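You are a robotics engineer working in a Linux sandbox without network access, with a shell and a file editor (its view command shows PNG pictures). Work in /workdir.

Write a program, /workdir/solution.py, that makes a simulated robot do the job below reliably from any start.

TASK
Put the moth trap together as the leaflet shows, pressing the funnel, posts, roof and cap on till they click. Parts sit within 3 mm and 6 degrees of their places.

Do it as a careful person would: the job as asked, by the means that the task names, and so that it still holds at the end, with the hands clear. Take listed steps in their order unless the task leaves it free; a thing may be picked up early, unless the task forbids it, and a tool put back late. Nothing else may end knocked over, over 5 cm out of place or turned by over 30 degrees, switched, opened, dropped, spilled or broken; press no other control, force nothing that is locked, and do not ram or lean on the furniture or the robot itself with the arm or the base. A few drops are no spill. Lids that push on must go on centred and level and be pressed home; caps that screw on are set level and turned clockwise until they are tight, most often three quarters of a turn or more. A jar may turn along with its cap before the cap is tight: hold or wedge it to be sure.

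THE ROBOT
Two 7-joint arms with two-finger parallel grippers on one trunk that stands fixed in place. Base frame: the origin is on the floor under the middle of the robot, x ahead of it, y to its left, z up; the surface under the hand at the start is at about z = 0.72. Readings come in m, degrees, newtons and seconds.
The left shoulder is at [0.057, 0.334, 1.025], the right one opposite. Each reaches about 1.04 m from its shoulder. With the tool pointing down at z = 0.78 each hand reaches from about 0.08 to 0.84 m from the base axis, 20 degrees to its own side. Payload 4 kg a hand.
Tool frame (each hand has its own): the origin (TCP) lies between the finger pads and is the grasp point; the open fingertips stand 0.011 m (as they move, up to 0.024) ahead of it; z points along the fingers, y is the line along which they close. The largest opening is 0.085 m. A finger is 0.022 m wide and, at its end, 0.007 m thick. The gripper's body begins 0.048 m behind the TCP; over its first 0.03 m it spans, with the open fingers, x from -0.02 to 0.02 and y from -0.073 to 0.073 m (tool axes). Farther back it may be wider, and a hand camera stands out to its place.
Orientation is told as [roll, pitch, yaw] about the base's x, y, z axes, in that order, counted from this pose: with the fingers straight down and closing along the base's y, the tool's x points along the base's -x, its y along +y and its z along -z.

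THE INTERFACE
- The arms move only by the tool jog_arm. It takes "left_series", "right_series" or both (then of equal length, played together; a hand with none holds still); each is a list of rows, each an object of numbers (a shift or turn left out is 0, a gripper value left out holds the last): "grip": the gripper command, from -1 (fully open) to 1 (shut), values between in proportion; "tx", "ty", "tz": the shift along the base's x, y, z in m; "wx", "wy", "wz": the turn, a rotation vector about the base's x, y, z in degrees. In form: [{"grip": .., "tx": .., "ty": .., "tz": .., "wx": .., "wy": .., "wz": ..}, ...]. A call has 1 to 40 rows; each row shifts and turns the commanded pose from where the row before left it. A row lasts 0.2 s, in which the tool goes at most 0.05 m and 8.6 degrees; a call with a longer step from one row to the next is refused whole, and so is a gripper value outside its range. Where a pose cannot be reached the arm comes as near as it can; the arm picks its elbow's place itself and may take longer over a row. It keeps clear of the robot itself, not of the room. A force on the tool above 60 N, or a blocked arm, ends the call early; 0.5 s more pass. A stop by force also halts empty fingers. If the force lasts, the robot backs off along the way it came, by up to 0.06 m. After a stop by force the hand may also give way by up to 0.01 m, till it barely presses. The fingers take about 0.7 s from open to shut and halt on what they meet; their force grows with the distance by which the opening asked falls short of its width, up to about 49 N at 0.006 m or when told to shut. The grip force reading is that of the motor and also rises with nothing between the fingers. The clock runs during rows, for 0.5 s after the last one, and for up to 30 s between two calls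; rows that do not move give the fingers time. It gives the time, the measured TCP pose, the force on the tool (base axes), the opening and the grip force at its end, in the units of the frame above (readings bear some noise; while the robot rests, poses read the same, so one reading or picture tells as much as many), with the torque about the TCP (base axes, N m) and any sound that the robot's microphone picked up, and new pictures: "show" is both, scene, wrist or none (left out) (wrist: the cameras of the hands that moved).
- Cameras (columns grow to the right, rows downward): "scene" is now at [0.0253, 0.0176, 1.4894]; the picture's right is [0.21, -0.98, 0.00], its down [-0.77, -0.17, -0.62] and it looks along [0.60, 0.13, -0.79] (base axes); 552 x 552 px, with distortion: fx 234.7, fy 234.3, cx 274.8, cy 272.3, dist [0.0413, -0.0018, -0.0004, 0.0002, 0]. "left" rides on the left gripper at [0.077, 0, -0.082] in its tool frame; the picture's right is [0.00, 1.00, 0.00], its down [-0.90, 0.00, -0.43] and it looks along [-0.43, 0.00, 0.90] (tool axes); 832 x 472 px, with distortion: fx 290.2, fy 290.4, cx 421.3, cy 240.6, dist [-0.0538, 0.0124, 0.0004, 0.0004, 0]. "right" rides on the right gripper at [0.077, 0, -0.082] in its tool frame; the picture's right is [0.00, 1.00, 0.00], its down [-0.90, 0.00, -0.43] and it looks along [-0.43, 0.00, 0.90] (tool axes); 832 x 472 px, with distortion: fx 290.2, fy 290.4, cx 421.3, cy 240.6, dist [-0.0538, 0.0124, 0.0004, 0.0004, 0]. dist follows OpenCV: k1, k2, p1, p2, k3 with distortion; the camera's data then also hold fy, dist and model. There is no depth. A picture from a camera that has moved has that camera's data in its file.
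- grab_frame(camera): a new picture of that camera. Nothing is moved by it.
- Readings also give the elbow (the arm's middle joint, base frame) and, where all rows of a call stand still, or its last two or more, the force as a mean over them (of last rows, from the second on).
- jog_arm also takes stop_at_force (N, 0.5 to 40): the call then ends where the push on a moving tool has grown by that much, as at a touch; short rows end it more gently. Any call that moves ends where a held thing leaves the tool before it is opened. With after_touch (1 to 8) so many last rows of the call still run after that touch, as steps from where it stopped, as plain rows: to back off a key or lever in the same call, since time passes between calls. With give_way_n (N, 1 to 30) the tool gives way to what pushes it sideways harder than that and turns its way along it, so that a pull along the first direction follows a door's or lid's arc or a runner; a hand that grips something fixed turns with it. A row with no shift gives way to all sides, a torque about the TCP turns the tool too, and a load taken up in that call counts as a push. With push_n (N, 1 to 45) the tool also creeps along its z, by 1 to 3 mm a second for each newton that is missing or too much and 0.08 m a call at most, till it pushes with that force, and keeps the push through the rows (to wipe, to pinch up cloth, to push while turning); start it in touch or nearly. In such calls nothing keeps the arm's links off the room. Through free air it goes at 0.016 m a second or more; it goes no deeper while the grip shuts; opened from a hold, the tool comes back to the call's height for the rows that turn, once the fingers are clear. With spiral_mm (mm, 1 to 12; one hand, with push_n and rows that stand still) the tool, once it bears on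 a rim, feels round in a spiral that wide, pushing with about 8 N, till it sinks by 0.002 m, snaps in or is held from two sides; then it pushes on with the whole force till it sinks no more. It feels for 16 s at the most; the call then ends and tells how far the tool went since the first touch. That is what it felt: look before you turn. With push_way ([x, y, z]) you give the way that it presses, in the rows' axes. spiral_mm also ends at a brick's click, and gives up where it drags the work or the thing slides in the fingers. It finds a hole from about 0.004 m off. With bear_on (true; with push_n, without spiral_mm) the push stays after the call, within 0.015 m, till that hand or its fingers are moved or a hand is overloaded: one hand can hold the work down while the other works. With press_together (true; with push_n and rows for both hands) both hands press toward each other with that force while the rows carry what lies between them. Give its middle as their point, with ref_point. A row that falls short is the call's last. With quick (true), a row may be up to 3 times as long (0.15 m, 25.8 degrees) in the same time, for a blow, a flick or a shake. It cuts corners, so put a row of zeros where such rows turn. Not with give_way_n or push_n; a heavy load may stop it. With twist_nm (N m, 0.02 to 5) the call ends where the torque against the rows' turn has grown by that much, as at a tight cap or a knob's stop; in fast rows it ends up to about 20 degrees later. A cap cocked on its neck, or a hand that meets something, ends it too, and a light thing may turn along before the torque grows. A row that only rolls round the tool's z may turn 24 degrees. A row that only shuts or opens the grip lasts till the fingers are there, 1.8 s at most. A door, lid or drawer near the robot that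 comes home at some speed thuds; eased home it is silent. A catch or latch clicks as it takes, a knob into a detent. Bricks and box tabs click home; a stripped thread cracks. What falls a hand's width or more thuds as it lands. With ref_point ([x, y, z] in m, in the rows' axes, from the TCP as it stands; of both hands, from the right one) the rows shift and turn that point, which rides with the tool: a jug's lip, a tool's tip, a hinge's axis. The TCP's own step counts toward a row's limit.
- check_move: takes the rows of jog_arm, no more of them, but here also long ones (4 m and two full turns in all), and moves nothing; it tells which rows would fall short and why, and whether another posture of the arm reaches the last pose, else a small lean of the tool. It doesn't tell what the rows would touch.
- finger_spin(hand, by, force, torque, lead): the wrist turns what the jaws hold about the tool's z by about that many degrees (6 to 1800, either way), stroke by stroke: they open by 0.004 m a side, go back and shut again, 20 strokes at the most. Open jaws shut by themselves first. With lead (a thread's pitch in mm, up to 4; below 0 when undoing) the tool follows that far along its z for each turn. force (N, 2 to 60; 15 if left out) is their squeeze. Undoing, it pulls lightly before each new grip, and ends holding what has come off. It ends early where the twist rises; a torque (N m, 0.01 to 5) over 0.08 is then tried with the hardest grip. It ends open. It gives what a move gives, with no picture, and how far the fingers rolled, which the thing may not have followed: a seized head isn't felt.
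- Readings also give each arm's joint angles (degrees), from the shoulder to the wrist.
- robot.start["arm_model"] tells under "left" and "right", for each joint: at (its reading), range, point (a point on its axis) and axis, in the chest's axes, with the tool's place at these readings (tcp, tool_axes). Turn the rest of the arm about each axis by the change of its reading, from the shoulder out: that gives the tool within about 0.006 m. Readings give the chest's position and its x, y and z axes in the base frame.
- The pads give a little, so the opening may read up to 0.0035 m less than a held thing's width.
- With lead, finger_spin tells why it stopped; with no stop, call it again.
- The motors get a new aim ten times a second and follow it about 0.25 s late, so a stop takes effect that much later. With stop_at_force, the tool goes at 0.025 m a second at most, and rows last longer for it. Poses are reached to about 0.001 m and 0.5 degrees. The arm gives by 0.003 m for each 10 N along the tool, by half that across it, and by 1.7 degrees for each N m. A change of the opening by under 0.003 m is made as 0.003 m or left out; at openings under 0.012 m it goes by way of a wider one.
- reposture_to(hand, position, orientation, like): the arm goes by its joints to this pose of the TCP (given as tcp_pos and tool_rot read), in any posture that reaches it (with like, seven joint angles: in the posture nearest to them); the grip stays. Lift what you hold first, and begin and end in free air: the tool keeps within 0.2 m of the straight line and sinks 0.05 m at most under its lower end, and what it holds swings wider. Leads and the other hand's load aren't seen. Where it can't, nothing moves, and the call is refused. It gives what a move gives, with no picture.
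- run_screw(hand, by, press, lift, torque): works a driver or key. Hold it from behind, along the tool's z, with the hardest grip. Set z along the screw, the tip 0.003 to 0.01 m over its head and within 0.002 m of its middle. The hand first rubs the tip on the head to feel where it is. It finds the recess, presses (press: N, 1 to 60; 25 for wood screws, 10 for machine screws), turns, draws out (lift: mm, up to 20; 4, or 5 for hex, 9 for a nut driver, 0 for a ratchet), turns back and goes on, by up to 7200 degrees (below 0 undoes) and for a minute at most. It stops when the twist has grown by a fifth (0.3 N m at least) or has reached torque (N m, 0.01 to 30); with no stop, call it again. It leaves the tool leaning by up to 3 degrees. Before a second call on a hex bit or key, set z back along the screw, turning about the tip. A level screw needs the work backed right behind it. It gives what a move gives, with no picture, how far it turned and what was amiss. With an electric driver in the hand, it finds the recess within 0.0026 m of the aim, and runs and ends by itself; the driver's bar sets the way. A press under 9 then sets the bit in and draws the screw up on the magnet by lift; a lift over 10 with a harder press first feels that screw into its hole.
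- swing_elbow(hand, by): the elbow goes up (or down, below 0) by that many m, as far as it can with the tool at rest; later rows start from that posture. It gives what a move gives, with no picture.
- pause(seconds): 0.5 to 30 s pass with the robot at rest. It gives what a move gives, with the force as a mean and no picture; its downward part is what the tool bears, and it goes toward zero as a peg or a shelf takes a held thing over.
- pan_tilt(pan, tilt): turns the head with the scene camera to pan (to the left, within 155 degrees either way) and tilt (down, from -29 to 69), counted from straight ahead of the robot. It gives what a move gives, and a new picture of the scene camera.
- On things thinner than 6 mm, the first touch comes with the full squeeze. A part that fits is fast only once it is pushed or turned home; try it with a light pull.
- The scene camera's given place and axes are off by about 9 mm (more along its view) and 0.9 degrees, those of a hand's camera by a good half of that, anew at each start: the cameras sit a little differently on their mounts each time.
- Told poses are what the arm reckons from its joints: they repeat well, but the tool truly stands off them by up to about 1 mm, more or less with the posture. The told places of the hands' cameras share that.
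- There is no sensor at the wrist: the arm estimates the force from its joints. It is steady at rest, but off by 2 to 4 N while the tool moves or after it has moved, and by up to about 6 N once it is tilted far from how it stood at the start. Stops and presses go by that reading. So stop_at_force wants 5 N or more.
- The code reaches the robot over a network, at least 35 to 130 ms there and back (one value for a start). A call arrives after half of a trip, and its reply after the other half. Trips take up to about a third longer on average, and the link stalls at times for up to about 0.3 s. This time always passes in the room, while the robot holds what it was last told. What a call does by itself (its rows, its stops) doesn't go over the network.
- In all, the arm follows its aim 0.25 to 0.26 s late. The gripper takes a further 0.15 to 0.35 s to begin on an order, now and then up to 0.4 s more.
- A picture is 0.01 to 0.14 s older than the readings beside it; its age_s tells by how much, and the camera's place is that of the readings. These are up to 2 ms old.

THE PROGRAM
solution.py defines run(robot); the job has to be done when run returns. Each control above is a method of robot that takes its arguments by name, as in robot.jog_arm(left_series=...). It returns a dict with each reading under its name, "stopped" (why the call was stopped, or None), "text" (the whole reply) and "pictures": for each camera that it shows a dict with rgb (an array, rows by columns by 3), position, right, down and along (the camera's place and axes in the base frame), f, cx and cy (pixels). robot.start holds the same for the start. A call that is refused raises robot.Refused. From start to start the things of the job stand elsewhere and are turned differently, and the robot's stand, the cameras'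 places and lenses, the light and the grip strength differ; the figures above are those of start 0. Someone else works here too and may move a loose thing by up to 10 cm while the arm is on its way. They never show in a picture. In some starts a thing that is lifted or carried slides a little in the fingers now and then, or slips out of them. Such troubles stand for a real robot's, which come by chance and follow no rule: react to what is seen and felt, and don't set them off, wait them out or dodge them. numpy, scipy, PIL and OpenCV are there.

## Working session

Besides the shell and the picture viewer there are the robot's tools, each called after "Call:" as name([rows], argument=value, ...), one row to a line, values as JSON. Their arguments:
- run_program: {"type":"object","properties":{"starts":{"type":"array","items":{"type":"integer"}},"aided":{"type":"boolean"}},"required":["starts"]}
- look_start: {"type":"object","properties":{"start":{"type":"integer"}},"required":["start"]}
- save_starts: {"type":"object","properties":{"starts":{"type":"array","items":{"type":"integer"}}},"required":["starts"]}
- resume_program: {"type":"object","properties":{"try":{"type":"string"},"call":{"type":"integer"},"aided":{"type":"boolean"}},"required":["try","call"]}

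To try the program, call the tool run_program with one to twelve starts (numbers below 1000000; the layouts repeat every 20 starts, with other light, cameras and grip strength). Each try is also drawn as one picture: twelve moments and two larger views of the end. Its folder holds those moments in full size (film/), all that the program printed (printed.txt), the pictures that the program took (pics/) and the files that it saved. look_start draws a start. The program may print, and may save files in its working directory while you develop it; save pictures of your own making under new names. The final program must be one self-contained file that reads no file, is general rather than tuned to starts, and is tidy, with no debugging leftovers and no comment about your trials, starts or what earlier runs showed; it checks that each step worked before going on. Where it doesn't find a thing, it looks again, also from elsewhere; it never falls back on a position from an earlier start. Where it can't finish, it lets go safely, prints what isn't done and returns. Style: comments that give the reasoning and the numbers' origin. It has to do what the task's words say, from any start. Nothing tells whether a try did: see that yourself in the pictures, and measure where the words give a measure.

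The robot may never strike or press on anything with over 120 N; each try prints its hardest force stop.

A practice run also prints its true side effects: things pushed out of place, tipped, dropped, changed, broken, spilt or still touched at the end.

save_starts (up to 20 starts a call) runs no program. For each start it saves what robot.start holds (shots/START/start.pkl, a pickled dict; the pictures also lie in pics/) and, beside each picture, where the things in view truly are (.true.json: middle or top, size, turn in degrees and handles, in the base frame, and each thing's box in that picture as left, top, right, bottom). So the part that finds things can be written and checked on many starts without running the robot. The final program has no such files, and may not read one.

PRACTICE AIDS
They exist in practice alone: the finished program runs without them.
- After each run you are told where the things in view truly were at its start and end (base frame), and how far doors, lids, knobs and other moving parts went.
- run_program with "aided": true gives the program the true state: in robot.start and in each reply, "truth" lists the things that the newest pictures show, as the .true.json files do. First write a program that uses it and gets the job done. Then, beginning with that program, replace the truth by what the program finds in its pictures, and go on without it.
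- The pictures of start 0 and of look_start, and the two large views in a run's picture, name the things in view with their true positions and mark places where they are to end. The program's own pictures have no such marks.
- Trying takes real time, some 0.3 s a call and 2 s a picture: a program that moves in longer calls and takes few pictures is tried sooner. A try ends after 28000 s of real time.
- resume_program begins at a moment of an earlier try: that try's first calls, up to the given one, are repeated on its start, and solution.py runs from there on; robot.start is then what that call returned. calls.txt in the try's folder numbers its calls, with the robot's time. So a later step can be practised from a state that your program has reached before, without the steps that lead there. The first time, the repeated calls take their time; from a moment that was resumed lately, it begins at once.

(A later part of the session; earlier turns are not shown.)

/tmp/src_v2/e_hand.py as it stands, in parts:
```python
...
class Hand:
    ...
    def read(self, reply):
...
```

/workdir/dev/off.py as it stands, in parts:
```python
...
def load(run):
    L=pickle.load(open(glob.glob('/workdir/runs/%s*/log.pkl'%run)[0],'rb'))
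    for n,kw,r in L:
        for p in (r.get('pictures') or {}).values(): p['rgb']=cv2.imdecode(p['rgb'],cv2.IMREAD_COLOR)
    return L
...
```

Call:
run_program(starts=[272,273,274,275,276,277,278,279,280,281,282,283])

```text
start 272: the program ran to its end; ended at 452 s after 298 calls; force stops 0; side effects: none; picture: runs/048_start272/film.png
truly, at the start (base frame, m): trap bucket middle [0.555, -0.086, 0.77], turned 32.0 degrees; lure cage middle [0.419, 0.316, 0.756], turned -82.0 degrees; trap funnel middle [0.445, 0.131, 0.754], turned -72.0 degrees; trap post middle [0.53, -0.267, 0.758], turned -113.0 degrees; trap post middle [0.51, -0.313, 0.758], turned -113.0 degrees; trap post middle [0.49, -0.359, 0.758], turned -113.0 degrees; trap roof middle [0.701, -0.399, 0.733], turned 4.0 degrees; cage cap middle [0.649, 0.312, 0.728], turned 75.0 degrees; cage stand middle [0.54, 0.28, 0.733], turned -90.0 degrees; post rack middle [0.51, -0.313, 0.73], turned -113.0 degrees; leaflet middle [0.878, -0.001, 0.853], turned -81.0 degrees
truly, at the end (base frame, m): trap bucket middle [0.419, -0.082, 0.77], turned 34.0 degrees; lure cage middle [0.419, -0.082, 0.924], turned -125.0 degrees; trap funnel middle [0.419, -0.082, 0.845], turned -74.0 degrees; trap post middle [0.476, -0.066, 0.897], turned -98.0 degrees; trap post middle [0.377, -0.04, 0.897], turned -67.0 degrees; trap post middle [0.405, -0.139, 0.897], turned -82.0 degrees; trap roof middle [0.419, -0.082, 0.928], turned 46.0 degrees; cage cap middle [0.419, -0.082, 0.962], turned 31.0 degrees; post rack middle [0.51, -0.313, 0.73], turned -113.0 degrees; cage stand middle [0.54, 0.28, 0.733], turned -90.0 degrees
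The moth trap is put together.

start 273: the program ran to its end; ended at 556 s after 329 calls; force stops 0; side effects: none; picture: runs/048_start273/film.png
truly, at the start (base frame, m): trap bucket middle [0.574, -0.082, 0.77], turned 132.0 degrees; lure cage middle [0.761, 0.297, 0.756], turned 155.0 degrees; trap funnel middle [0.596, 0.153, 0.754], turned -96.0 degrees; trap post middle [0.485, -0.294, 0.758], turned -113.0 degrees; trap post middle [0.466, -0.34, 0.758], turned -113.0 degrees; trap post middle [0.446, -0.386, 0.758], turned -113.0 degrees; trap roof middle [0.639, -0.316, 0.733], turned 4.0 degrees; cage cap middle [0.471, 0.297, 0.728], turned 0.0 degrees; cage stand middle [0.54, 0.28, 0.733], turned -90.0 degrees; post rack middle [0.466, -0.34, 0.73], turned -113.0 degrees
truly, at the end (base frame, m): trap bucket middle [0.451, -0.023, 0.77], turned 131.0 degrees; lure cage middle [0.45, -0.023, 0.924], turned 43.0 degrees; trap funnel middle [0.451, -0.023, 0.845], turned -75.0 degrees; trap post middle [0.508, -0.007, 0.897], turned -82.0 degrees; trap post middle [0.409, 0.019, 0.897], turned -54.0 degrees; trap post middle [0.436, -0.08, 0.897], turned 89.0 degrees; trap roof middle [0.451, -0.023, 0.928], turned 45.0 degrees; cage cap middle [0.45, -0.023, 0.962], turned -105.0 degrees; post rack middle [0.465, -0.34, 0.73], turned -113.0 degrees; cage stand middle [0.54, 0.28, 0.733], turned -90.0 degrees
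post 3: it slipped out of the fingers
The moth trap is put together.

start 274: the program ran to its end; ended at 384 s after 237 calls; force stops 0; side effects: none; picture: runs/048_start274/film.png
truly, at the start (base frame, m): trap bucket middle [0.397, -0.126, 0.77], turned -77.0 degrees; lure cage middle [0.519, 0.035, 0.756], turned 132.0 degrees; trap funnel middle [0.658, 0.019, 0.754], turned 111.0 degrees; trap post middle [0.467, -0.299, 0.758], turned -100.0 degrees; trap post middle [0.459, -0.348, 0.758], turned -100.0 degrees; trap post middle [0.45, -0.398, 0.758], turned -100.0 degrees; trap roof middle [0.675, -0.198, 0.733], turned -90.0 degrees; cage cap middle [0.337, 0.179, 0.728], turned -139.0 degrees; post rack middle [0.459, -0.348, 0.73], turned -100.0 degrees; cage stand middle [0.54, 0.28, 0.733], turned -90.0 degrees
truly, at the end (base frame, m): trap bucket middle [0.397, -0.125, 0.77], turned -76.0 degrees; lure cage middle [0.397, -0.125, 0.924], turned 131.0 degrees; trap funnel middle [0.397, -0.125, 0.845], turned 121.0 degrees; trap roof middle [0.397, -0.125, 0.928], turned -119.0 degrees; cage cap middle [0.397, -0.125, 0.962], turned -168.0 degrees; post rack middle [0.458, -0.348, 0.73], turned -100.0 degrees; cage stand middle [0.54, 0.28, 0.733], turned -90.0 degrees
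The moth trap is put together.

start 275: the program ran to its end; ended at 512 s after 298 calls; force stops 0; side effects: none; picture: runs/048_start275/film.png
truly, at the start (base frame, m): trap bucket middle [0.695, -0.088, 0.77], turned -107.0 degrees; lure cage middle [0.681, 0.442, 0.756], turned -54.0 degrees; trap funnel middle [0.552, 0.118, 0.754], turned -79.0 degrees; trap post middle [0.489, -0.182, 0.758], turned -61.0 degrees; trap post middle [0.513, -0.225, 0.758], turned -61.0 degrees; trap post middle [0.537, -0.269, 0.758], turned -61.0 degrees; trap roof middle [0.752, -0.357, 0.733], turned -80.0 degrees; cage cap middle [0.832, 0.041, 0.728], turned -142.0 degrees; post rack middle [0.513, -0.225, 0.73], turned -61.0 degrees; cage stand middle [0.64, 0.33, 0.733], turned -90.0 degrees
truly, at the end (base frame, m): trap bucket middle [0.409, -0.031, 0.77], turned -87.0 degrees; lure cage middle [0.409, -0.031, 0.924], turned -104.0 degrees; trap funnel middle [0.409, -0.031, 0.845], turned -70.0 degrees; trap post middle [0.399, -0.089, 0.897], turned -11.0 degrees; trap post middle [0.364, 0.007, 0.897], turned -25.0 degrees; trap roof middle [0.409, -0.031, 0.928], turned 50.0 degrees; cage cap middle [0.409, -0.031, 0.962], turned 163.0 degrees; post rack middle [0.513, -0.225, 0.73], turned -61.0 degrees; cage stand middle [0.64, 0.33, 0.733], turned -90.0 degrees
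roof: it is not where it was
The moth trap is put together.

start 276: the program ran to its end; ended at 437 s after 263 calls; force stops 0; side effects: none; picture: runs/048_start276/film.png
truly, at the start (base frame, m): trap bucket middle [0.652, -0.018, 0.77], turned 178.0 degrees; lure cage middle [0.803, 0.188, 0.756], turned 58.0 degrees; trap funnel middle [0.629, 0.23, 0.754], turned 16.0 degrees; trap post middle [0.52, -0.097, 0.758], turned -83.0 degrees; trap post middle [0.526, -0.146, 0.758], turned -83.0 degrees; trap post middle [0.532, -0.196, 0.758], turned -83.0 degrees; trap roof middle [0.724, -0.267, 0.733], turned -119.0 degrees; cage cap middle [0.841, 0.293, 0.728], turned -126.0 degrees; post rack middle [0.526, -0.146, 0.73], turned -83.0 degrees
truly, at the end (base frame, m): trap bucket middle [0.432, 0.047, 0.77], turned -163.0 degrees; lure cage middle [0.432, 0.047, 0.924], turned -13.0 degrees; trap funnel middle [0.432, 0.047, 0.845], turned -70.0 degrees; trap post middle [0.487, 0.068, 0.897], turned -49.0 degrees; trap post middle [0.422, -0.011, 0.897], turned -63.0 degrees; trap roof middle [0.432, 0.047, 0.928], turned -70.0 degrees; cage cap middle [0.432, 0.047, 0.962], turned 149.0 degrees; cage stand middle [0.59, 0.43, 0.733], turned -90.0 degrees
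The moth trap is put together.

start 277: the program ran to its end; ended at 422 s after 267 calls; force stops 0; side effects: none; picture: runs/048_start277/film.png
truly, at the start (base frame, m): trap bucket middle [0.684, -0.162, 0.77], turned -75.0 degrees; lure cage middle [0.638, 0.202, 0.756], turned -81.0 degrees; trap funnel middle [0.66, 0.04, 0.754], turned -13.0 degrees; trap post middle [0.436, -0.2, 0.758], turned -59.0 degrees; trap post middle [0.461, -0.243, 0.758], turned -59.0 degrees; trap post middle [0.487, -0.286, 0.758], turned -59.0 degrees; trap roof middle [0.627, -0.473, 0.733], turned -89.0 degrees; cage cap middle [0.835, 0.189, 0.728], turned 74.0 degrees; post rack middle [0.461, -0.243, 0.73], turned -59.0 degrees; cage stand middle [0.59, 0.28, 0.733], turned -90.0 degrees
truly, at the end (base frame, m): trap bucket middle [0.449, -0.019, 0.77], turned -54.0 degrees; lure cage middle [0.449, -0.02, 0.924], turned -116.0 degrees; trap funnel middle [0.449, -0.019, 0.845], turned -69.0 degrees; trap post middle [0.44, -0.077, 0.897], turned -39.0 degrees; trap roof middle [0.449, -0.019, 0.928], turned -69.0 degrees; cage cap middle [0.449, -0.02, 0.962], turned -14.0 degrees; post rack middle [0.461, -0.243, 0.73], turned -59.0 degrees; cage stand middle [0.59, 0.28, 0.733], turned -90.0 degrees
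The moth trap is put together.

start 278: the program ran to its end; ended at 679 s after 357 calls; force stops 0; side effects: none; picture: runs/048_start278/film.png
truly, at the start (base frame, m): trap bucket middle [0.574, -0.036, 0.77], turned -125.0 degrees; lure cage middle [0.605, 0.428, 0.756], turned 164.0 degrees; trap funnel middle [0.643, 0.235, 0.754], turned 153.0 degrees; trap post middle [0.617, -0.194, 0.758], turned -82.0 degrees; trap post middle [0.624, -0.243, 0.758], turned -82.0 degrees; trap post middle [0.631, -0.293, 0.758], turned -82.0 degrees; trap roof middle [0.826, -0.149, 0.733], turned 60.0 degrees; cage cap middle [0.654, 0.49, 0.728], turned -72.0 degrees; post rack middle [0.624, -0.243, 0.73], turned -82.0 degrees; cage stand middle [0.69, 0.38, 0.733], turned -90.0 degrees
truly, at the end (base frame, m): trap bucket middle [0.469, 0.0, 0.77], turned -125.0 degrees; lure cage middle [0.469, -0.001, 0.924], turned 118.0 degrees; trap funnel middle [0.469, 0.0, 0.845], turned 44.0 degrees; trap post middle [0.526, 0.014, 0.897], turned -69.0 degrees; trap post middle [0.453, -0.057, 0.897], turned -69.0 degrees; trap post middle [0.428, 0.042, 0.897], turned -37.0 degrees; trap roof middle [0.469, 0.0, 0.928], turned 164.0 degrees; cage cap middle [0.469, -0.001, 0.962], turned -133.0 degrees; cage stand middle [0.695, 0.385, 0.733], turned -91.0 degrees; post rack middle [0.624, -0.244, 0.73], turned -82.0 degrees
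funnel: it slipped out of the fingers
funnel: it slipped out of the fingers
lure cage: it slipped out of the fingers
The moth trap is put together.

start 279: the program ran to its end; ended at 416 s after 272 calls; force stops 0; side effects: none; picture: runs/048_start279/film.png
truly, at the start (base frame, m): trap bucket middle [0.643, 0.02, 0.77], turned -3.0 degrees; lure cage middle [0.767, 0.232, 0.756], turned -66.0 degrees; trap funnel middle [0.583, 0.215, 0.754], turned 180.0 degrees; trap post middle [0.444, -0.098, 0.758], turned -90.0 degrees; trap post middle [0.445, -0.148, 0.758], turned -90.0 degrees; trap post middle [0.445, -0.198, 0.758], turned -90.0 degrees; trap roof middle [0.604, -0.211, 0.733], turned 77.0 degrees; cage cap middle [0.447, 0.361, 0.728], turned -170.0 degrees; post rack middle [0.445, -0.148, 0.73], turned -90.0 degrees; cage stand middle [0.54, 0.38, 0.733], turned -90.0 degrees
truly, at the end (base frame, m): trap bucket middle [0.419, 0.067, 0.77], turned 15.0 degrees; lure cage middle [0.419, 0.067, 0.924], turned -155.0 degrees; trap funnel middle [0.419, 0.067, 0.845], turned 168.0 degrees; trap post middle [0.475, 0.086, 0.897], turned -71.0 degrees; trap post middle [0.406, 0.01, 0.897], turned -71.0 degrees; trap post middle [0.375, 0.107, 0.897], turned -56.0 degrees; trap roof middle [0.419, 0.067, 0.928], turned 168.0 degrees; cage cap middle [0.419, 0.067, 0.962], turned 102.0 degrees; cage stand middle [0.54, 0.38, 0.733], turned -90.0 degrees; post rack middle [0.445, -0.148, 0.73], turned -90.0 degrees
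The moth trap is put together.

start 280: the program ran to its end; ended at 520 s after 300 calls; force stops 0; side effects: none; picture: runs/048_start280/film.png
truly, at the start (base frame, m): trap bucket middle [0.66, 0.1, 0.77], turned -90.0 degrees; lure cage middle [0.678, 0.452, 0.756], turned -112.0 degrees; trap funnel middle [0.523, 0.3, 0.754], turned -62.0 degrees; trap post middle [0.522, -0.111, 0.758], turned -73.0 degrees; trap post middle [0.536, -0.159, 0.758], turned -73.0 degrees; trap post middle [0.55, -0.207, 0.758], turned -73.0 degrees; trap roof middle [0.742, -0.116, 0.733], turned 173.0 degrees; cage cap middle [0.59, 0.568, 0.728], turned 16.0 degrees; post rack middle [0.536, -0.159, 0.73], turned -73.0 degrees; cage stand middle [0.59, 0.48, 0.733], turned -90.0 degrees
truly, at the end (base frame, m): trap bucket middle [0.427, 0.046, 0.77], turned -130.0 degrees; lure cage middle [0.427, 0.047, 0.924], turned -173.0 degrees; trap funnel middle [0.427, 0.046, 0.845], turned -128.0 degrees; trap post middle [0.373, 0.024, 0.897], turned -22.0 degrees; trap post middle [0.435, 0.105, 0.897], turned -37.0 degrees; trap post middle [0.474, 0.01, 0.897], turned -53.0 degrees; trap roof middle [0.427, 0.046, 0.928], turned -128.0 degrees; cage cap middle [0.427, 0.047, 0.962], turned -37.0 degrees; cage stand middle [0.59, 0.48, 0.733], turned -90.0 degrees
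bucket: it is not where it was
The moth trap is put together.

start 281: the program ran to its end; ended at 437 s after 274 calls; force stops 0; side effects: none; picture: runs/048_start281/film.png
truly, at the start (base frame, m): trap bucket middle [0.73, -0.154, 0.77], turned -113.0 degrees; lure cage middle [0.792, 0.211, 0.756], turned 122.0 degrees; trap funnel middle [0.61, 0.067, 0.754], turned -64.0 degrees; trap post middle [0.444, -0.169, 0.758], turned -76.0 degrees; trap post middle [0.456, -0.218, 0.758], turned -76.0 degrees; trap post middle [0.468, -0.266, 0.758], turned -76.0 degrees; trap roof middle [0.649, -0.396, 0.733], turned -155.0 degrees; cage cap middle [0.78, 0.052, 0.728], turned -66.0 degrees; post rack middle [0.456, -0.218, 0.73], turned -76.0 degrees
truly, at the end (base frame, m): trap bucket middle [0.411, -0.001, 0.77], turned -73.0 degrees; lure cage middle [0.41, -0.002, 0.924], turned 140.0 degrees; trap funnel middle [0.411, -0.001, 0.845], turned -79.0 degrees; trap post middle [0.391, -0.057, 0.897], turned -95.0 degrees; trap roof middle [0.411, -0.001, 0.928], turned -79.0 degrees; cage cap middle [0.41, -0.002, 0.962], turned -145.0 degrees; cage stand middle [0.59, 0.33, 0.733], turned -90.0 degrees; post rack middle [0.456, -0.218, 0.73], turned -76.0 degrees
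The moth trap is put together.

start 282: the program ran to its end; ended at 611 s after 335 calls; force stops 0; side effects: none; picture: runs/048_start282/film.png
truly, at the start (base frame, m): trap bucket middle [0.456, 0.029, 0.77], turned 160.0 degrees; lure cage middle [0.785, 0.421, 0.756], turned 72.0 degrees; trap funnel middle [0.492, 0.249, 0.754], turned -8.0 degrees; trap post middle [0.508, -0.163, 0.758], turned -71.0 degrees; trap post middle [0.524, -0.21, 0.758], turned -71.0 degrees; trap post middle [0.54, -0.258, 0.758], turned -71.0 degrees; trap roof middle [0.725, -0.233, 0.733], turned 71.0 degrees; cage cap middle [0.635, 0.479, 0.728], turned -21.0 degrees; cage stand middle [0.54, 0.43, 0.733], turned -90.0 degrees; post rack middle [0.524, -0.21, 0.73], turned -71.0 degrees; leaflet middle [0.867, 0.137, 0.853], turned -86.0 degrees
truly, at the end (base frame, m): trap bucket middle [0.458, 0.029, 0.77], turned 161.0 degrees; lure cage middle [0.458, 0.029, 0.924], turned -44.0 degrees; trap funnel middle [0.458, 0.029, 0.845], turned -58.0 degrees; trap roof middle [0.458, 0.029, 0.928], turned 61.0 degrees; cage cap middle [0.458, 0.029, 0.962], turned 58.0 degrees; cage stand middle [0.54, 0.43, 0.733], turned -90.0 degrees; post rack middle [0.524, -0.211, 0.73], turned -71.0 degrees
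funnel: it is not where it was
cap: it slipped out of the fingers
The moth trap is put together.

start 283: the program ran to its end; ended at 405 s after 268 calls; force stops 0; side effects: none; picture: runs/048_start283/film.png
truly, at the start (base frame, m): trap bucket middle [0.428, -0.123, 0.77], turned 108.0 degrees; lure cage middle [0.664, -0.001, 0.756], turned 171.0 degrees; trap funnel middle [0.567, 0.153, 0.754], turned 93.0 degrees; trap post middle [0.43, -0.298, 0.758], turned -74.0 degrees; trap post middle [0.444, -0.347, 0.758], turned -74.0 degrees; trap post middle [0.457, -0.395, 0.758], turned -74.0 degrees; trap roof middle [0.676, -0.326, 0.733], turned -90.0 degrees; cage cap middle [0.425, 0.016, 0.728], turned -180.0 degrees; post rack middle [0.444, -0.347, 0.73], turned -74.0 degrees; cage stand middle [0.54, 0.28, 0.733], turned -90.0 degrees
truly, at the end (base frame, m): trap bucket middle [0.429, -0.122, 0.77], turned 109.0 degrees; lure cage middle [0.428, -0.122, 0.924], turned 129.0 degrees; trap funnel middle [0.429, -0.122, 0.845], turned 46.0 degrees; trap post middle [0.387, -0.081, 0.897], turned -89.0 degrees; trap post middle [0.486, -0.106, 0.897], turned -44.0 degrees; trap post middle [0.415, -0.179, 0.897], turned -29.0 degrees; trap roof middle [0.429, -0.122, 0.928], turned -74.0 degrees; cage cap middle [0.428, -0.122, 0.962], turned -179.0 degrees; post rack middle [0.444, -0.347, 0.73], turned -74.0 degrees; cage stand middle [0.54, 0.28, 0.733], turned -90.0 degrees
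The moth trap is put together.
```

```bash
cd /workdir; ls runs/048_start274/film; python - <<'E'
import cv2,glob,numpy as np
ims=[]
for s in (274,282,277,281):
    fs=sorted(glob.glob(f'runs/048_start{s}/pics/*_[lr]*.png'))
    # last picture that shows the posts before the roof, and the last of all
    im=cv2.imread(f'runs/048_start{s}/film.png'); ims.append(im[600:1000,120:520])
cv2.imwrite('/tmp/ends.png',cv2.resize(np.hstack(ims),None,fx=1.2,fy=1.2,interpolation=cv2.INTER_CUBIC))
E
```

```text
00_0s.png
01_34s.png
02_55s.png
03_95s.png
04_114s.png
05_136s.png
06_173s.png
07_204s.png
08_240s.png
09_282s.png
10_337s.png
11_384s.png
```

View /tmp/ends.png

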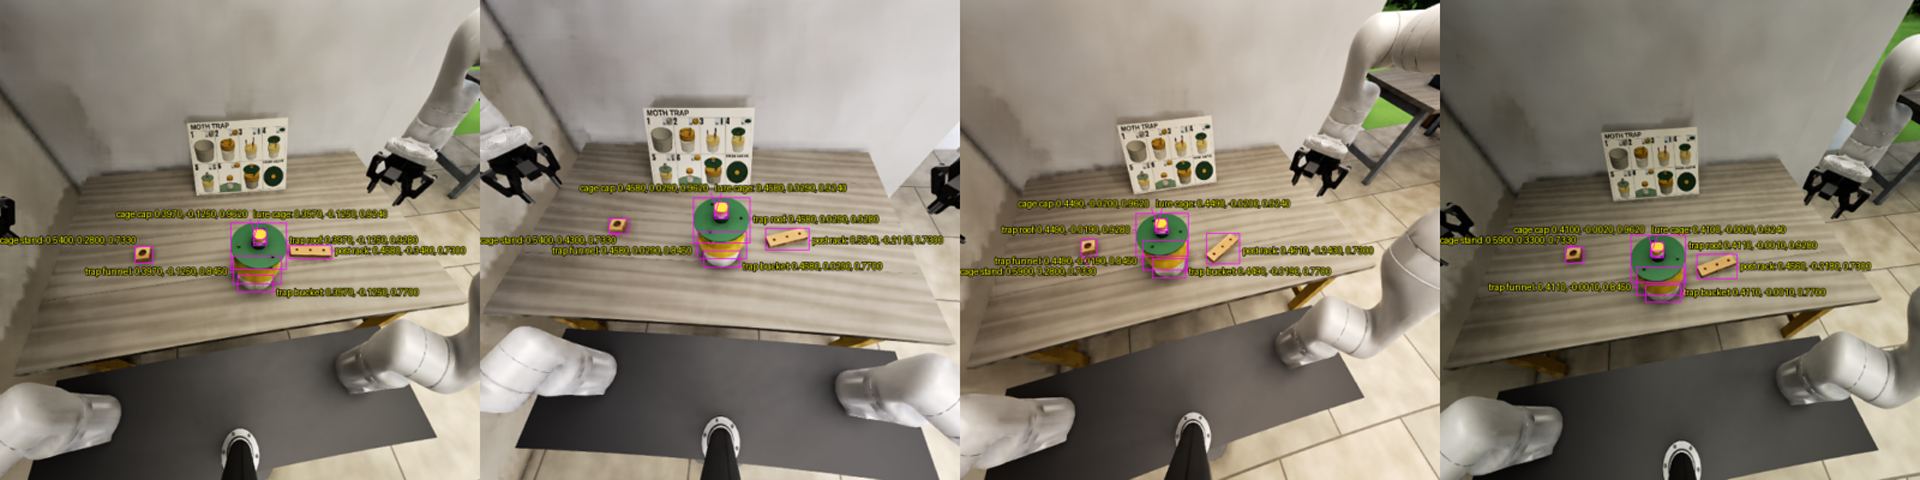

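Call:
run_program(starts=[284,285,286,287,288,289,290,291])

```text
start 284: the program ran to its end; ended at 429 s after 280 calls; force stops 0; side effects: none; picture: runs/049_start284/film.png
truly, at the start (base frame, m): trap bucket middle [0.693, 0.06, 0.77], turned -173.0 degrees; lure cage middle [0.772, 0.485, 0.756], turned -168.0 degrees; trap funnel middle [0.688, 0.257, 0.754], turned 3.0 degrees; trap post middle [0.647, -0.085, 0.758], turned -106.0 degrees; trap post middle [0.634, -0.133, 0.758], turned -106.0 degrees; trap post middle [0.621, -0.181, 0.758], turned -106.0 degrees; trap roof middle [0.879, -0.245, 0.733], turned 6.0 degrees; cage cap middle [0.585, 0.451, 0.728], turned -155.0 degrees; post rack middle [0.634, -0.133, 0.73], turned -106.0 degrees
truly, at the end (base frame, m): trap bucket middle [0.468, -0.002, 0.77], turned -175.0 degrees; lure cage middle [0.467, -0.003, 0.924], turned 76.0 degrees; trap funnel middle [0.468, -0.002, 0.845], turned -75.0 degrees; trap post middle [0.426, 0.039, 0.897], turned -90.0 degrees; trap post middle [0.525, 0.013, 0.897], turned -91.0 degrees; trap post middle [0.453, -0.06, 0.897], turned -90.0 degrees; trap roof middle [0.468, -0.002, 0.928], turned 45.0 degrees; cage cap middle [0.467, -0.003, 0.962], turned 159.0 degrees; cage stand middle [0.69, 0.48, 0.733], turned -90.0 degrees
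The moth trap is put together.

start 285: the program ran to its end; ended at 397 s after 268 calls; force stops 0; side effects: none; picture: runs/049_start285/film.png
truly, at the start (base frame, m): trap bucket middle [0.586, -0.123, 0.77], turned 94.0 degrees; lure cage middle [0.734, 0.29, 0.756], turned -145.0 degrees; trap funnel middle [0.586, 0.128, 0.754], turned -88.0 degrees; trap post middle [0.416, -0.172, 0.758], turned -112.0 degrees; trap post middle [0.397, -0.218, 0.758], turned -112.0 degrees; trap post middle [0.379, -0.265, 0.758], turned -112.0 degrees; trap roof middle [0.643, -0.424, 0.733], turned -172.0 degrees; cage cap middle [0.368, -0.013, 0.728], turned -2.0 degrees; post rack middle [0.397, -0.218, 0.73], turned -112.0 degrees; cage stand middle [0.54, 0.28, 0.733], turned -90.0 degrees
truly, at the end (base frame, m): trap bucket middle [0.499, -0.041, 0.77], turned 91.0 degrees; lure cage middle [0.499, -0.041, 0.924], turned -164.0 degrees; trap funnel middle [0.499, -0.041, 0.845], turned -75.0 degrees; trap post middle [0.484, -0.098, 0.897], turned -97.0 degrees; trap post middle [0.458, 0.001, 0.897], turned -82.0 degrees; trap roof middle [0.499, -0.041, 0.928], turned -75.0 degrees; cage cap middle [0.499, -0.041, 0.962], turned -2.0 degrees; cage stand middle [0.54, 0.28, 0.733], turned -90.0 degrees; post rack middle [0.397, -0.218, 0.73], turned -112.0 degrees
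The moth trap is put together.

start 286: the program ran to its end; ended at 994 s after 438 calls; force stops 0; side effects: trap cap on the floor; picture: runs/049_start286/film.png
truly, at the start (base frame, m): trap bucket middle [0.499, 0.044, 0.77], turned 96.0 degrees; lure cage middle [0.647, 0.3, 0.756], turned -156.0 degrees; trap funnel middle [0.424, 0.302, 0.754], turned 163.0 degrees; trap post middle [0.58, -0.086, 0.758], turned -85.0 degrees; trap post middle [0.584, -0.136, 0.758], turned -85.0 degrees; trap post middle [0.589, -0.186, 0.758], turned -85.0 degrees; trap roof middle [0.842, -0.191, 0.733], turned 177.0 degrees; cage cap middle [0.721, 0.388, 0.728], turned -26.0 degrees; post rack middle [0.584, -0.136, 0.73], turned -85.0 degrees
truly, at the end (base frame, m): trap bucket middle [0.498, 0.044, 0.77], turned 95.0 degrees; lure cage middle [0.499, 0.044, 0.924], turned 171.0 degrees; trap funnel middle [0.498, 0.044, 0.845], turned 120.0 degrees; trap post middle [0.447, 0.015, 0.897], turned -10.0 degrees; trap post middle [0.498, 0.103, 0.897], turned -55.0 degrees; trap roof middle [0.498, 0.044, 0.928], turned 119.0 degrees; cage cap middle [0.846, -1.516, 0.019], turned -88.0 degrees; cage stand middle [0.54, 0.48, 0.733], turned -90.0 degrees
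roof: it is not where it was
cap: it slipped out of the fingers
cap: it is not to be seen
cap: it is not to be seen
cap: it is not to be seen
cap: it is not to be seen
cap: it is not to be seen
cap: it is not to be seen
cap: it is not to be seen
cap: it is not to be seen
cap: it is not to be seen
cap: it is not to be seen
Not fitted: cap

start 287: the program ran to its end; ended at 432 s after 282 calls; force stops 0; side effects: none; picture: runs/049_start287/film.png
truly, at the start (base frame, m): trap bucket middle [0.722, 0.054, 0.77], turned 145.0 degrees; lure cage middle [0.74, 0.303, 0.756], turned 128.0 degrees; trap funnel middle [0.445, 0.075, 0.754], turned 50.0 degrees; trap post middle [0.633, -0.3, 0.758], turned -79.0 degrees; trap post middle [0.643, -0.349, 0.758], turned -79.0 degrees; trap post middle [0.653, -0.398, 0.758], turned -79.0 degrees; trap roof middle [0.873, -0.393, 0.733], turned -7.0 degrees; cage cap middle [0.538, 0.317, 0.728], turned -130.0 degrees; post rack middle [0.643, -0.349, 0.73], turned -79.0 degrees; cage stand middle [0.64, 0.33, 0.733], turned -90.0 degrees
truly, at the end (base frame, m): trap bucket middle [0.397, -0.12, 0.77], turned 124.0 degrees; lure cage middle [0.397, -0.12, 0.924], turned 113.0 degrees; trap funnel middle [0.397, -0.12, 0.845], turned 40.0 degrees; trap post middle [0.455, -0.11, 0.897], turned -53.0 degrees; trap post middle [0.359, -0.075, 0.897], turned -39.0 degrees; trap post middle [0.377, -0.176, 0.897], turned -52.0 degrees; trap roof middle [0.397, -0.12, 0.928], turned 40.0 degrees; cage cap middle [0.397, -0.12, 0.962], turned -150.0 degrees; post rack middle [0.643, -0.349, 0.73], turned -79.0 degrees; cage stand middle [0.64, 0.33, 0.733], turned -90.0 degrees
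The moth trap is put together.

start 288: the program ran to its end; ended at 400 s after 259 calls; force stops 0; side effects: none; picture: runs/049_start288/film.png
truly, at the start (base frame, m): trap bucket middle [0.606, -0.063, 0.77], turned 14.0 degrees; lure cage middle [0.561, 0.128, 0.756], turned -147.0 degrees; trap funnel middle [0.718, 0.189, 0.754], turned -11.0 degrees; trap post middle [0.605, -0.231, 0.758], turned -94.0 degrees; trap post middle [0.601, -0.281, 0.758], turned -94.0 degrees; trap post middle [0.597, -0.331, 0.758], turned -94.0 degrees; trap roof middle [0.797, -0.309, 0.733], turned -91.0 degrees; cage cap middle [0.558, 0.249, 0.728], turned 143.0 degrees; post rack middle [0.601, -0.281, 0.73], turned -94.0 degrees
truly, at the end (base frame, m): trap bucket middle [0.456, -0.008, 0.77], turned 17.0 degrees; lure cage middle [0.456, -0.009, 0.924], turned 151.0 degrees; trap funnel middle [0.456, -0.008, 0.845], turned -76.0 degrees; trap post middle [0.513, 0.006, 0.897], turned -80.0 degrees; trap post middle [0.415, 0.034, 0.897], turned -50.0 degrees; trap post middle [0.44, -0.065, 0.897], turned -66.0 degrees; trap roof middle [0.456, -0.008, 0.928], turned -76.0 degrees; cage cap middle [0.456, -0.009, 0.962], turned 115.0 degrees; cage stand middle [0.64, 0.38, 0.733], turned -90.0 degrees; post rack middle [0.601, -0.281, 0.73], turned -94.0 degrees
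The moth trap is put together.

start 289: the program ran to its end; ended at 433 s after 269 calls; force stops 0; side effects: none; picture: runs/049_start289/film.png
truly, at the start (base frame, m): trap bucket middle [0.701, 0.124, 0.77], turned 30.0 degrees; lure cage middle [0.521, 0.279, 0.756], turned -170.0 degrees; trap funnel middle [0.736, 0.344, 0.754], turned 10.0 degrees; trap post middle [0.556, -0.079, 0.758], turned -112.0 degrees; trap post middle [0.537, -0.126, 0.758], turned -112.0 degrees; trap post middle [0.518, -0.172, 0.758], turned -112.0 degrees; trap roof middle [0.725, -0.197, 0.733], turned 148.0 degrees; cage cap middle [0.775, 0.485, 0.728], turned -119.0 degrees; post rack middle [0.537, -0.126, 0.73], turned -112.0 degrees
truly, at the end (base frame, m): trap bucket middle [0.429, 0.039, 0.77], turned 7.0 degrees; lure cage middle [0.429, 0.038, 0.924], turned 156.0 degrees; trap funnel middle [0.429, 0.039, 0.845], turned -65.0 degrees; trap post middle [0.38, 0.073, 0.897], turned -55.0 degrees; trap post middle [0.482, 0.063, 0.897], turned -101.0 degrees; trap post middle [0.423, -0.02, 0.897], turned -88.0 degrees; trap roof middle [0.429, 0.039, 0.928], turned 174.0 degrees; cage cap middle [0.429, 0.038, 0.962], turned 132.0 degrees; cage stand middle [0.59, 0.48, 0.733], turned -90.0 degrees
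The moth trap is put together.

start 290: the program ran to its end; ended at 508 s after 293 calls; force stops 0; side effects: none; picture: runs/049_start290/film.png
truly, at the start (base frame, m): trap bucket middle [0.613, -0.169, 0.77], turned -8.0 degrees; lure cage middle [0.844, 0.338, 0.756], turned 100.0 degrees; trap funnel middle [0.686, 0.153, 0.754], turned 4.0 degrees; trap post middle [0.517, -0.291, 0.758], turned -91.0 degrees; trap post middle [0.516, -0.341, 0.758], turned -91.0 degrees; trap post middle [0.515, -0.391, 0.758], turned -91.0 degrees; trap roof middle [0.703, -0.427, 0.733], turned -129.0 degrees; cage cap middle [0.653, -0.018, 0.728], turned 92.0 degrees; post rack middle [0.516, -0.341, 0.73], turned -91.0 degrees
truly, at the end (base frame, m): trap bucket middle [0.428, -0.041, 0.77], turned -4.0 degrees; lure cage middle [0.428, -0.041, 0.924], turned 12.0 degrees; trap funnel middle [0.428, -0.041, 0.845], turned -75.0 degrees; trap post middle [0.412, -0.098, 0.897], turned -62.0 degrees; trap roof middle [0.428, -0.041, 0.928], turned -75.0 degrees; cage cap middle [0.428, -0.041, 0.962], turned 134.0 degrees; post rack middle [0.516, -0.341, 0.73], turned -91.0 degrees; cage stand middle [0.64, 0.28, 0.733], turned -90.0 degrees
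bucket: it is not where it was
The moth trap is put together.

start 291: the program ran to its end; ended at 1074 s after 492 calls; force stops 0; side effects: trap cap on the floor; picture: runs/049_start291/film.png
truly, at the start (base frame, m): trap bucket middle [0.669, 0.081, 0.77], turned -70.0 degrees; lure cage middle [0.53, 0.107, 0.756], turned -121.0 degrees; trap funnel middle [0.384, 0.147, 0.754], turned 167.0 degrees; trap post middle [0.443, -0.073, 0.758], turned -81.0 degrees; trap post middle [0.451, -0.123, 0.758], turned -81.0 degrees; trap post middle [0.459, -0.172, 0.758], turned -81.0 degrees; trap roof middle [0.638, -0.164, 0.733], turned 34.0 degrees; cage cap middle [0.806, 0.467, 0.728], turned 38.0 degrees; post rack middle [0.451, -0.123, 0.73], turned -81.0 degrees; cage stand middle [0.59, 0.38, 0.733], turned -90.0 degrees
truly, at the end (base frame, m): trap bucket middle [0.389, 0.08, 0.77], turned -70.0 degrees; lure cage middle [0.389, 0.079, 0.924], turned 122.0 degrees; trap funnel middle [0.389, 0.08, 0.845], turned 60.0 degrees; trap post middle [0.44, 0.109, 0.897], turned -66.0 degrees; trap post middle [0.338, 0.11, 0.897], turned -53.0 degrees; trap roof middle [0.389, 0.08, 0.928], turned 59.0 degrees; cage stand middle [0.59, 0.38, 0.733], turned -90.0 degrees
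funnel: it is not where it was
roof: it slipped out of the fingers
cap: it slipped out of the fingers
cap: it is not to be seen
cap: it is not to be seen
cap: it is not to be seen
cap: it is not to be seen
cap: it is not to be seen
cap: it is not to be seen
cap: it is not to be seen
cap: it is not to be seen
cap: it is not to be seen
cap: it is not to be seen
Not fitted: cap
```

```bash
cd /workdir; for s in 286 291; do echo == $s; ls runs/049_start$s/film; cat runs/049_start$s/printed.txt | head -5; awk '{print $1,$2,$4}' runs/049_start$s/calls.txt | sed -n '250,335p' | awk '{printf "%s | ", $0; if (NR%7==0) print ""}'; done; cat runs/049_start286/pics/$(ls runs/049_start286/pics | grep json | tail -1) | head -c 700
```

```text
== 286
00_0s.png
01_30s.png
02_89s.png
03_113s.png
04_163s.png
05_204s.png
06_286s.png
07_385s.png
08_543s.png
09_687s.png
10_939s.png
11_994s.png
roof: it is not where it was
cap: it slipped out of the fingers
cap: it is not to be seen
cap: it is not to be seen
cap: it is not to be seen
250 446.6 jog_arm | 251 447.5 jog_arm | 252 450.1 jog_arm | 253 452.2 jog_arm | 254 455.9 jog_arm | 255 459.3 jog_arm | 256 462.6 jog_arm | 
257 462.7 grab_frame | 258 465.2 jog_arm | 259 465.3 grab_frame | 260 470.1 jog_arm | 261 470.2 grab_frame | 262 472.9 jog_arm | 263 473.1 grab_frame | 
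264 478.2 jog_arm | 265 481.4 jog_arm | 266 483.1 jog_arm | 267 483.2 grab_frame | 268 485.7 jog_arm | 269 485.9 grab_frame | 270 490.6 jog_arm | 
271 490.7 grab_frame | 272 493.5 jog_arm | 273 493.6 grab_frame | 274 514.0 jog_arm | 275 517.7 jog_arm | 276 517.8 grab_frame | 277 520.3 jog_arm | 
278 520.5 grab_frame | 279 525.2 jog_arm | 280 525.3 grab_frame | 281 528.0 jog_arm | 282 528.2 grab_frame | 283 532.1 jog_arm | 284 535.7 jog_arm | 
285 535.9 grab_frame | 286 538.4 jog_arm | 287 538.5 grab_frame | 288 543.2 jog_arm | 289 543.4 grab_frame | 290 546.1 jog_arm | 291 546.2 grab_frame | 
292 567.2 jog_arm | 293 569.8 jog_arm | 294 570.0 grab_frame | 295 572.5 jog_arm | 296 572.6 grab_frame | 297 577.3 jog_arm | 298 577.5 grab_frame | 
299 580.2 jog_arm | 300 580.3 grab_frame | 301 584.6 jog_arm | 302 587.3 jog_arm | 303 587.4 grab_frame | 304 590.0 jog_arm | 305 590.1 grab_frame | 
306 594.8 jog_arm | 307 595.0 grab_frame | 308 597.7 jog_arm | 309 597.9 grab_frame | 310 618.3 jog_arm | 311 621.5 jog_arm | 312 621.6 grab_frame | 
313 624.2 jog_arm | 314 624.3 grab_frame | 315 629.0 jog_arm | 316 629.1 grab_frame | 317 631.9 jog_arm | 318 632.0 grab_frame | 319 637.1 jog_arm | 
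320 640.4 jog_arm | 321 640.5 grab_frame | 322 643.0 jog_arm | 323 643.1 grab_frame | 324 647.9 jog_arm | 325 648.0 grab_frame | 326 650.7 jog_arm | 
327 650.9 grab_frame | 328 673.0 jog_arm | 329 676.6 jog_arm | 330 676.8 grab_frame | 331 679.3 jog_arm | 332 679.4 grab_frame | 333 684.1 jog_arm | 
334 684.3 grab_frame | 335 687.0 jog_arm | == 291
00_0s.png
01_29s.png
02_89s.png
03_142s.png
04_184s.png
05_231s.png
06_321s.png
07_401s.png
08_517s.png
09_659s.png
10_965s.png
11_1074s.png
funnel: it is not where it was
roof: it slipped out of the fingers
cap: it slipped out of the fingers
cap: it is not to be seen
cap: it is not to be seen
250 466.3 jog_arm | 251 467.2 jog_arm | 252 468.0 jog_arm | 253 468.7 jog_arm | 254 469.5 jog_arm | 255 470.2 jog_arm | 256 472.9 jog_arm | 
257 474.3 jog_arm | 258 475.6 jog_arm | 259 476.9 jog_arm | 260 478.3 jog_arm | 261 479.6 jog_arm | 262 481.0 jog_arm | 263 482.3 jog_arm | 
264 483.6 jog_arm | 265 484.8 jog_arm | 266 485.9 jog_arm | 267 486.0 grab_frame | 268 491.5 jog_arm | 269 491.5 check_move | 270 493.0 jog_arm | 
271 499.2 jog_arm | 272 499.2 grab_frame | 273 500.9 jog_arm | 274 500.9 grab_frame | 275 501.8 jog_arm | 276 502.5 jog_arm | 277 505.6 jog_arm | 
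278 507.5 jog_arm | 279 514.8 jog_arm | 280 514.9 grab_frame | 281 516.1 jog_arm | 282 516.1 grab_frame | 283 517.3 jog_arm | 284 519.0 jog_arm | 
285 519.7 jog_arm | 286 520.5 jog_arm | 287 521.2 jog_arm | 288 522.0 jog_arm | 289 522.7 jog_arm | 290 523.4 jog_arm | 291 530.4 jog_arm | 
292 531.6 jog_arm | 293 532.7 jog_arm | 294 532.9 grab_frame | 295 533.8 check_move | 296 535.1 jog_arm | 297 540.2 jog_arm | 298 540.3 grab_frame | 
299 541.9 jog_arm | 300 542.0 grab_frame | 301 542.8 jog_arm | 302 543.6 jog_arm | 303 544.5 jog_arm | 304 545.2 jog_arm | 305 546.0 jog_arm | 
306 548.5 jog_arm | 307 549.8 jog_arm | 308 553.0 jog_arm | 309 557.0 jog_arm | 310 560.5 jog_arm | 311 560.5 grab_frame | 312 563.0 jog_arm | 
313 563.0 grab_frame | 314 567.7 jog_arm | 315 567.7 grab_frame | 316 570.3 jog_arm | 317 570.4 grab_frame | 318 574.2 jog_arm | 319 577.8 jog_arm | 
320 579.3 jog_arm | 321 579.4 grab_frame | 322 581.8 jog_arm | 323 581.9 grab_frame | 324 586.5 jog_arm | 325 586.5 grab_frame | 326 589.2 jog_arm | 
327 589.2 grab_frame | 328 611.4 jog_arm | 329 613.9 jog_arm | 330 614.0 grab_frame | 331 616.4 jog_arm | 332 616.4 grab_frame | 333 621.1 jog_arm | 
334 621.1 grab_frame | 335 623.7 jog_arm | {"position": [0.5132, -0.1059, 1.1423], "right": [0.7081, -0.7061, 0.0031], "down": [-0.6387, -0.6385, 0.4292], "along": [-0.3011, -0.3059, -0.9032], "f": 290.2, "cx": 421.3, "cy": 240.6, "fy": 290.4, "dist": [-0.0538, 0.0124, 0.0004, 0.0004, 0], "model": "radial", "age_s": 0.032}
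```

View /workdir/runs/049_start286/film.png

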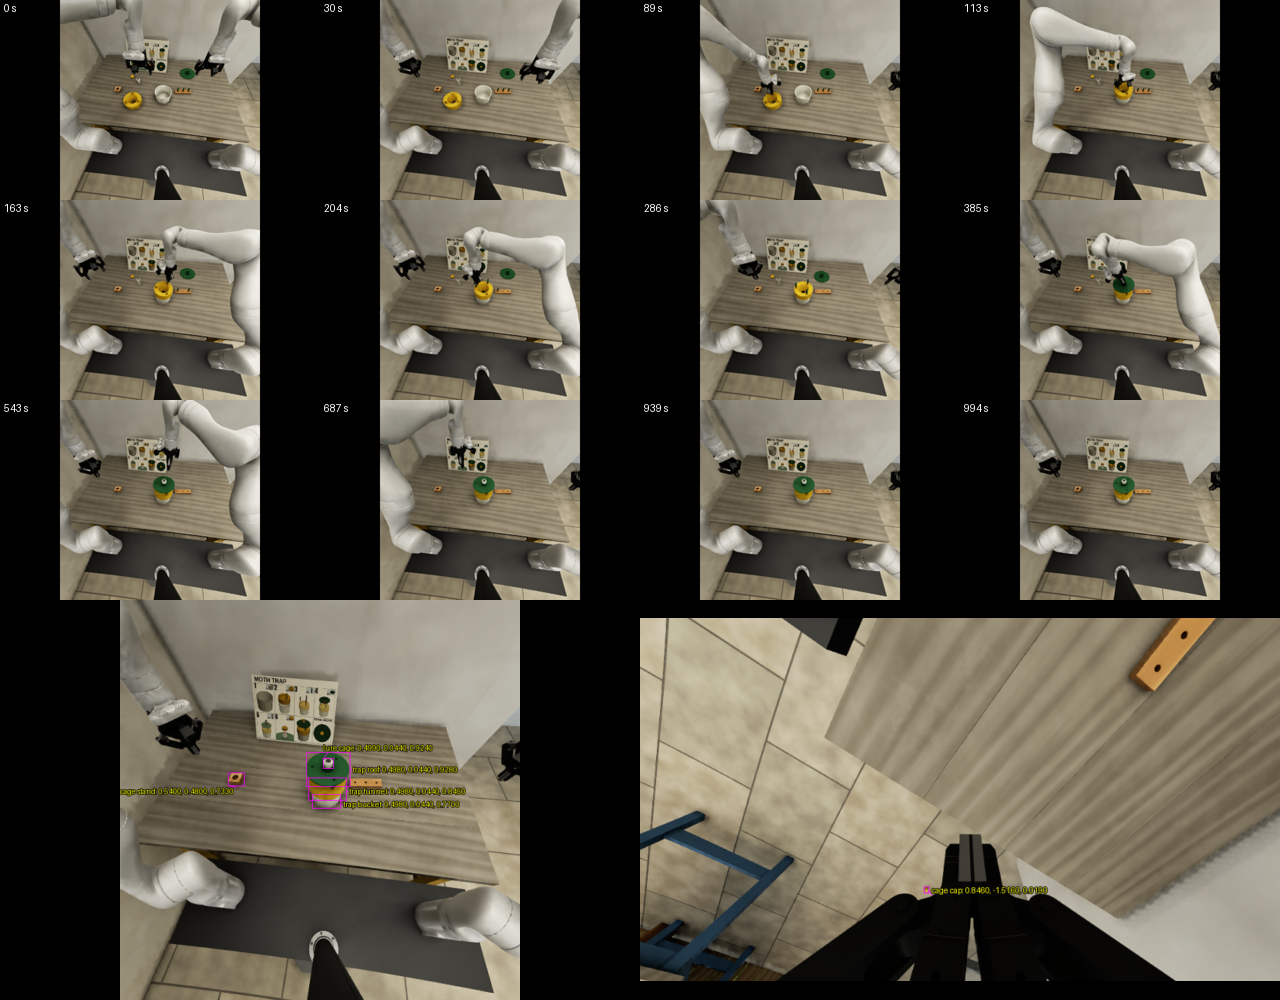

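```bash
cd /workdir && export OMP_NUM_THREADS=1 && cat > dev/rolls.py <<'E'
"""for each fall in the dev logs: height and speed of the hand, and where the part came to rest"""
import glob,pickle,re,numpy as np
for d in sorted(glob.glob('/workdir/runs/0[2-9]*')):
    try: N=open(d+'/notes.txt').read().splitlines()
    except OSError: continue
    ev=[(k,l) for k,l in enumerate(N) if 'SETBACK' in l and ('slipped' in l or 'hook' in l)]
    if not ev: continue
    L=pickle.load(open(d+'/log.pkl','rb'))
    for k,l in ev:
        name=re.search(r'SETBACK (.*?) (it slipped|hook)',l); part=name[1]
        if part.split()[0] not in('cap','lure','post'): continue
        n,kw,r=L[int(l.split()[0])-1]
        side=next((s for s in('left','right') if s+'_series' in kw),None)
        if not side: continue
        rows=kw[side+'_series']; m=re.search(r'row (\d+)',r.get('stopped') or '')
        i=min(int(m[1]),len(rows))-1 if m else max(len(rows)-4,0)
        v=np.array([rows[max(i-1,0)].get(a,0) for a in('tx','ty','tz')])/.2; p=np.array(r[side+'_tcp_pos'])
        f=next((x for x in N[k:] if ' found '+part in x),'')
        c=[np.array(x.split(),float) for x in re.findall(r'\[([^\]]*)\]',f)]
        if part.startswith('post'): c=[x for x in c if abs(x[2]-758)>3]
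        c=min(c,key=lambda x:np.hypot(*(x[:2]/1000-p[:2])),default=None)
        print(d[14:],name[2][-4:],part,'z %.0f vh %.2f vz %.2f'%((p[2]-.72)*1000,np.hypot(*v[:2]),v[2]),'-> not found' if c is None else '-> %.0f mm away, up %.1f, z %.0f'%(np.hypot(*(c[:2]-p[:2]*1000)),c[3],c[2]-720))
E
python dev/rolls.py | sort -k3,3 -k2,2 -s
```

```text
028_start63 hook cap z 178 vh 0.00 vz 0.14 -> 9 mm away, up 1.0, z 8
028_start66 hook cap z 182 vh 0.08 vz 0.04 -> 115 mm away, up -1.0, z 9
028_start80 hook cap z 255 vh 0.13 vz 0.04 -> 44 mm away, up 1.0, z 8
027_start66 pped cap z 149 vh 0.09 vz 0.04 -> 79 mm away, up 1.0, z 9
027_start75 pped cap z 278 vh 0.12 vz 0.04 -> 72 mm away, up 1.0, z 9
037_start128 pped cap z 269 vh 0.11 vz 0.06 -> 279 mm away, up -1.0, z 8
039_start146 pped cap z 201 vh 0.13 vz 0.06 -> 5 mm away, up -1.0, z 10
039_start146 pped cap z 181 vh 0.10 vz -0.04 -> 294 mm away, up -1.0, z 8
041_start161 pped cap z 157 vh 0.08 vz 0.04 -> 102 mm away, up -1.0, z 9
032_start103 pped lure cage z 250 vh 0.09 vz 0.08 -> 69 mm away, up 0.1, z 18
036_start118 pped lure cage z 161 vh 0.00 vz 0.11 -> 3 mm away, up 1.0, z 36
041_start164 pped lure cage z 186 vh 0.07 vz 0.02 -> 49 mm away, up 0.1, z 16
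041_start164 pped lure cage z 122 vh 0.00 vz 0.05 -> 98 mm away, up 0.1, z 16
043_start164 pped lure cage z 139 vh 0.02 vz 0.03 -> not found
028_start63 hook post 1 z 226 vh 0.09 vz 0.06 -> 7 mm away, up 0.0, z 6
028_start63 hook post 3 z 50 vh 0.02 vz 0.01 -> 21 mm away, up -0.0, z 6
028_start65 hook post 1 z 233 vh 0.08 vz 0.01 -> not found
029_start83 hook post 3 z 233 vh 0.08 vz -0.05 -> not found
029_start84 hook post 3 z 278 vh 0.10 vz 0.09 -> 57 mm away, up 1.0, z 32
031_start84 hook post 3 z 190 vh 0.01 vz 0.01 -> 12 mm away, up -0.0, z 7
031_start87 hook post 3 z 174 vh 0.04 vz 0.01 -> 44 mm away, up -0.0, z 6
031_start88 hook post 3 z 146 vh 0.00 vz 0.10 -> not found
031_start89 hook post 3 z 239 vh 0.10 vz 0.04 -> not found
031_start90 hook post 3 z 121 vh 0.00 vz 0.14 -> 12 mm away, up 0.0, z 7
020_start46 pped post 1 z 146 vh 0.00 vz 0.04 -> not found
022_start78 pped post 1 z 147 vh 0.00 vz 0.04 -> not found
031_start90 pped post 1 z 142 vh 0.00 vz 0.10 -> 135 mm away, up 0.0, z 7
032_start104 pped post 2 z 163 vh 0.06 vz 0.05 -> 197 mm away, up 0.0, z 6
032_start110 pped post 1 z 146 vh 0.00 vz 0.04 -> not found
032_start110 pped post 1 z 174 vh 0.10 vz 0.03 -> 52 mm away, up 0.0, z 7
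032_start110 pped post 2 z 228 vh 0.02 vz -0.00 -> 25 mm away, up -0.0, z 6
032_start110 pped post 2 z 156 vh 0.03 vz 0.03 -> 50 mm away, up 0.0, z 6
032_start110 pped post 3 z 121 vh 0.01 vz 0.01 -> 24 mm away, up 0.0, z 6
036_start113 pped post 1 z 198 vh 0.12 vz 0.05 -> 17 mm away, up 0.0, z 6
```

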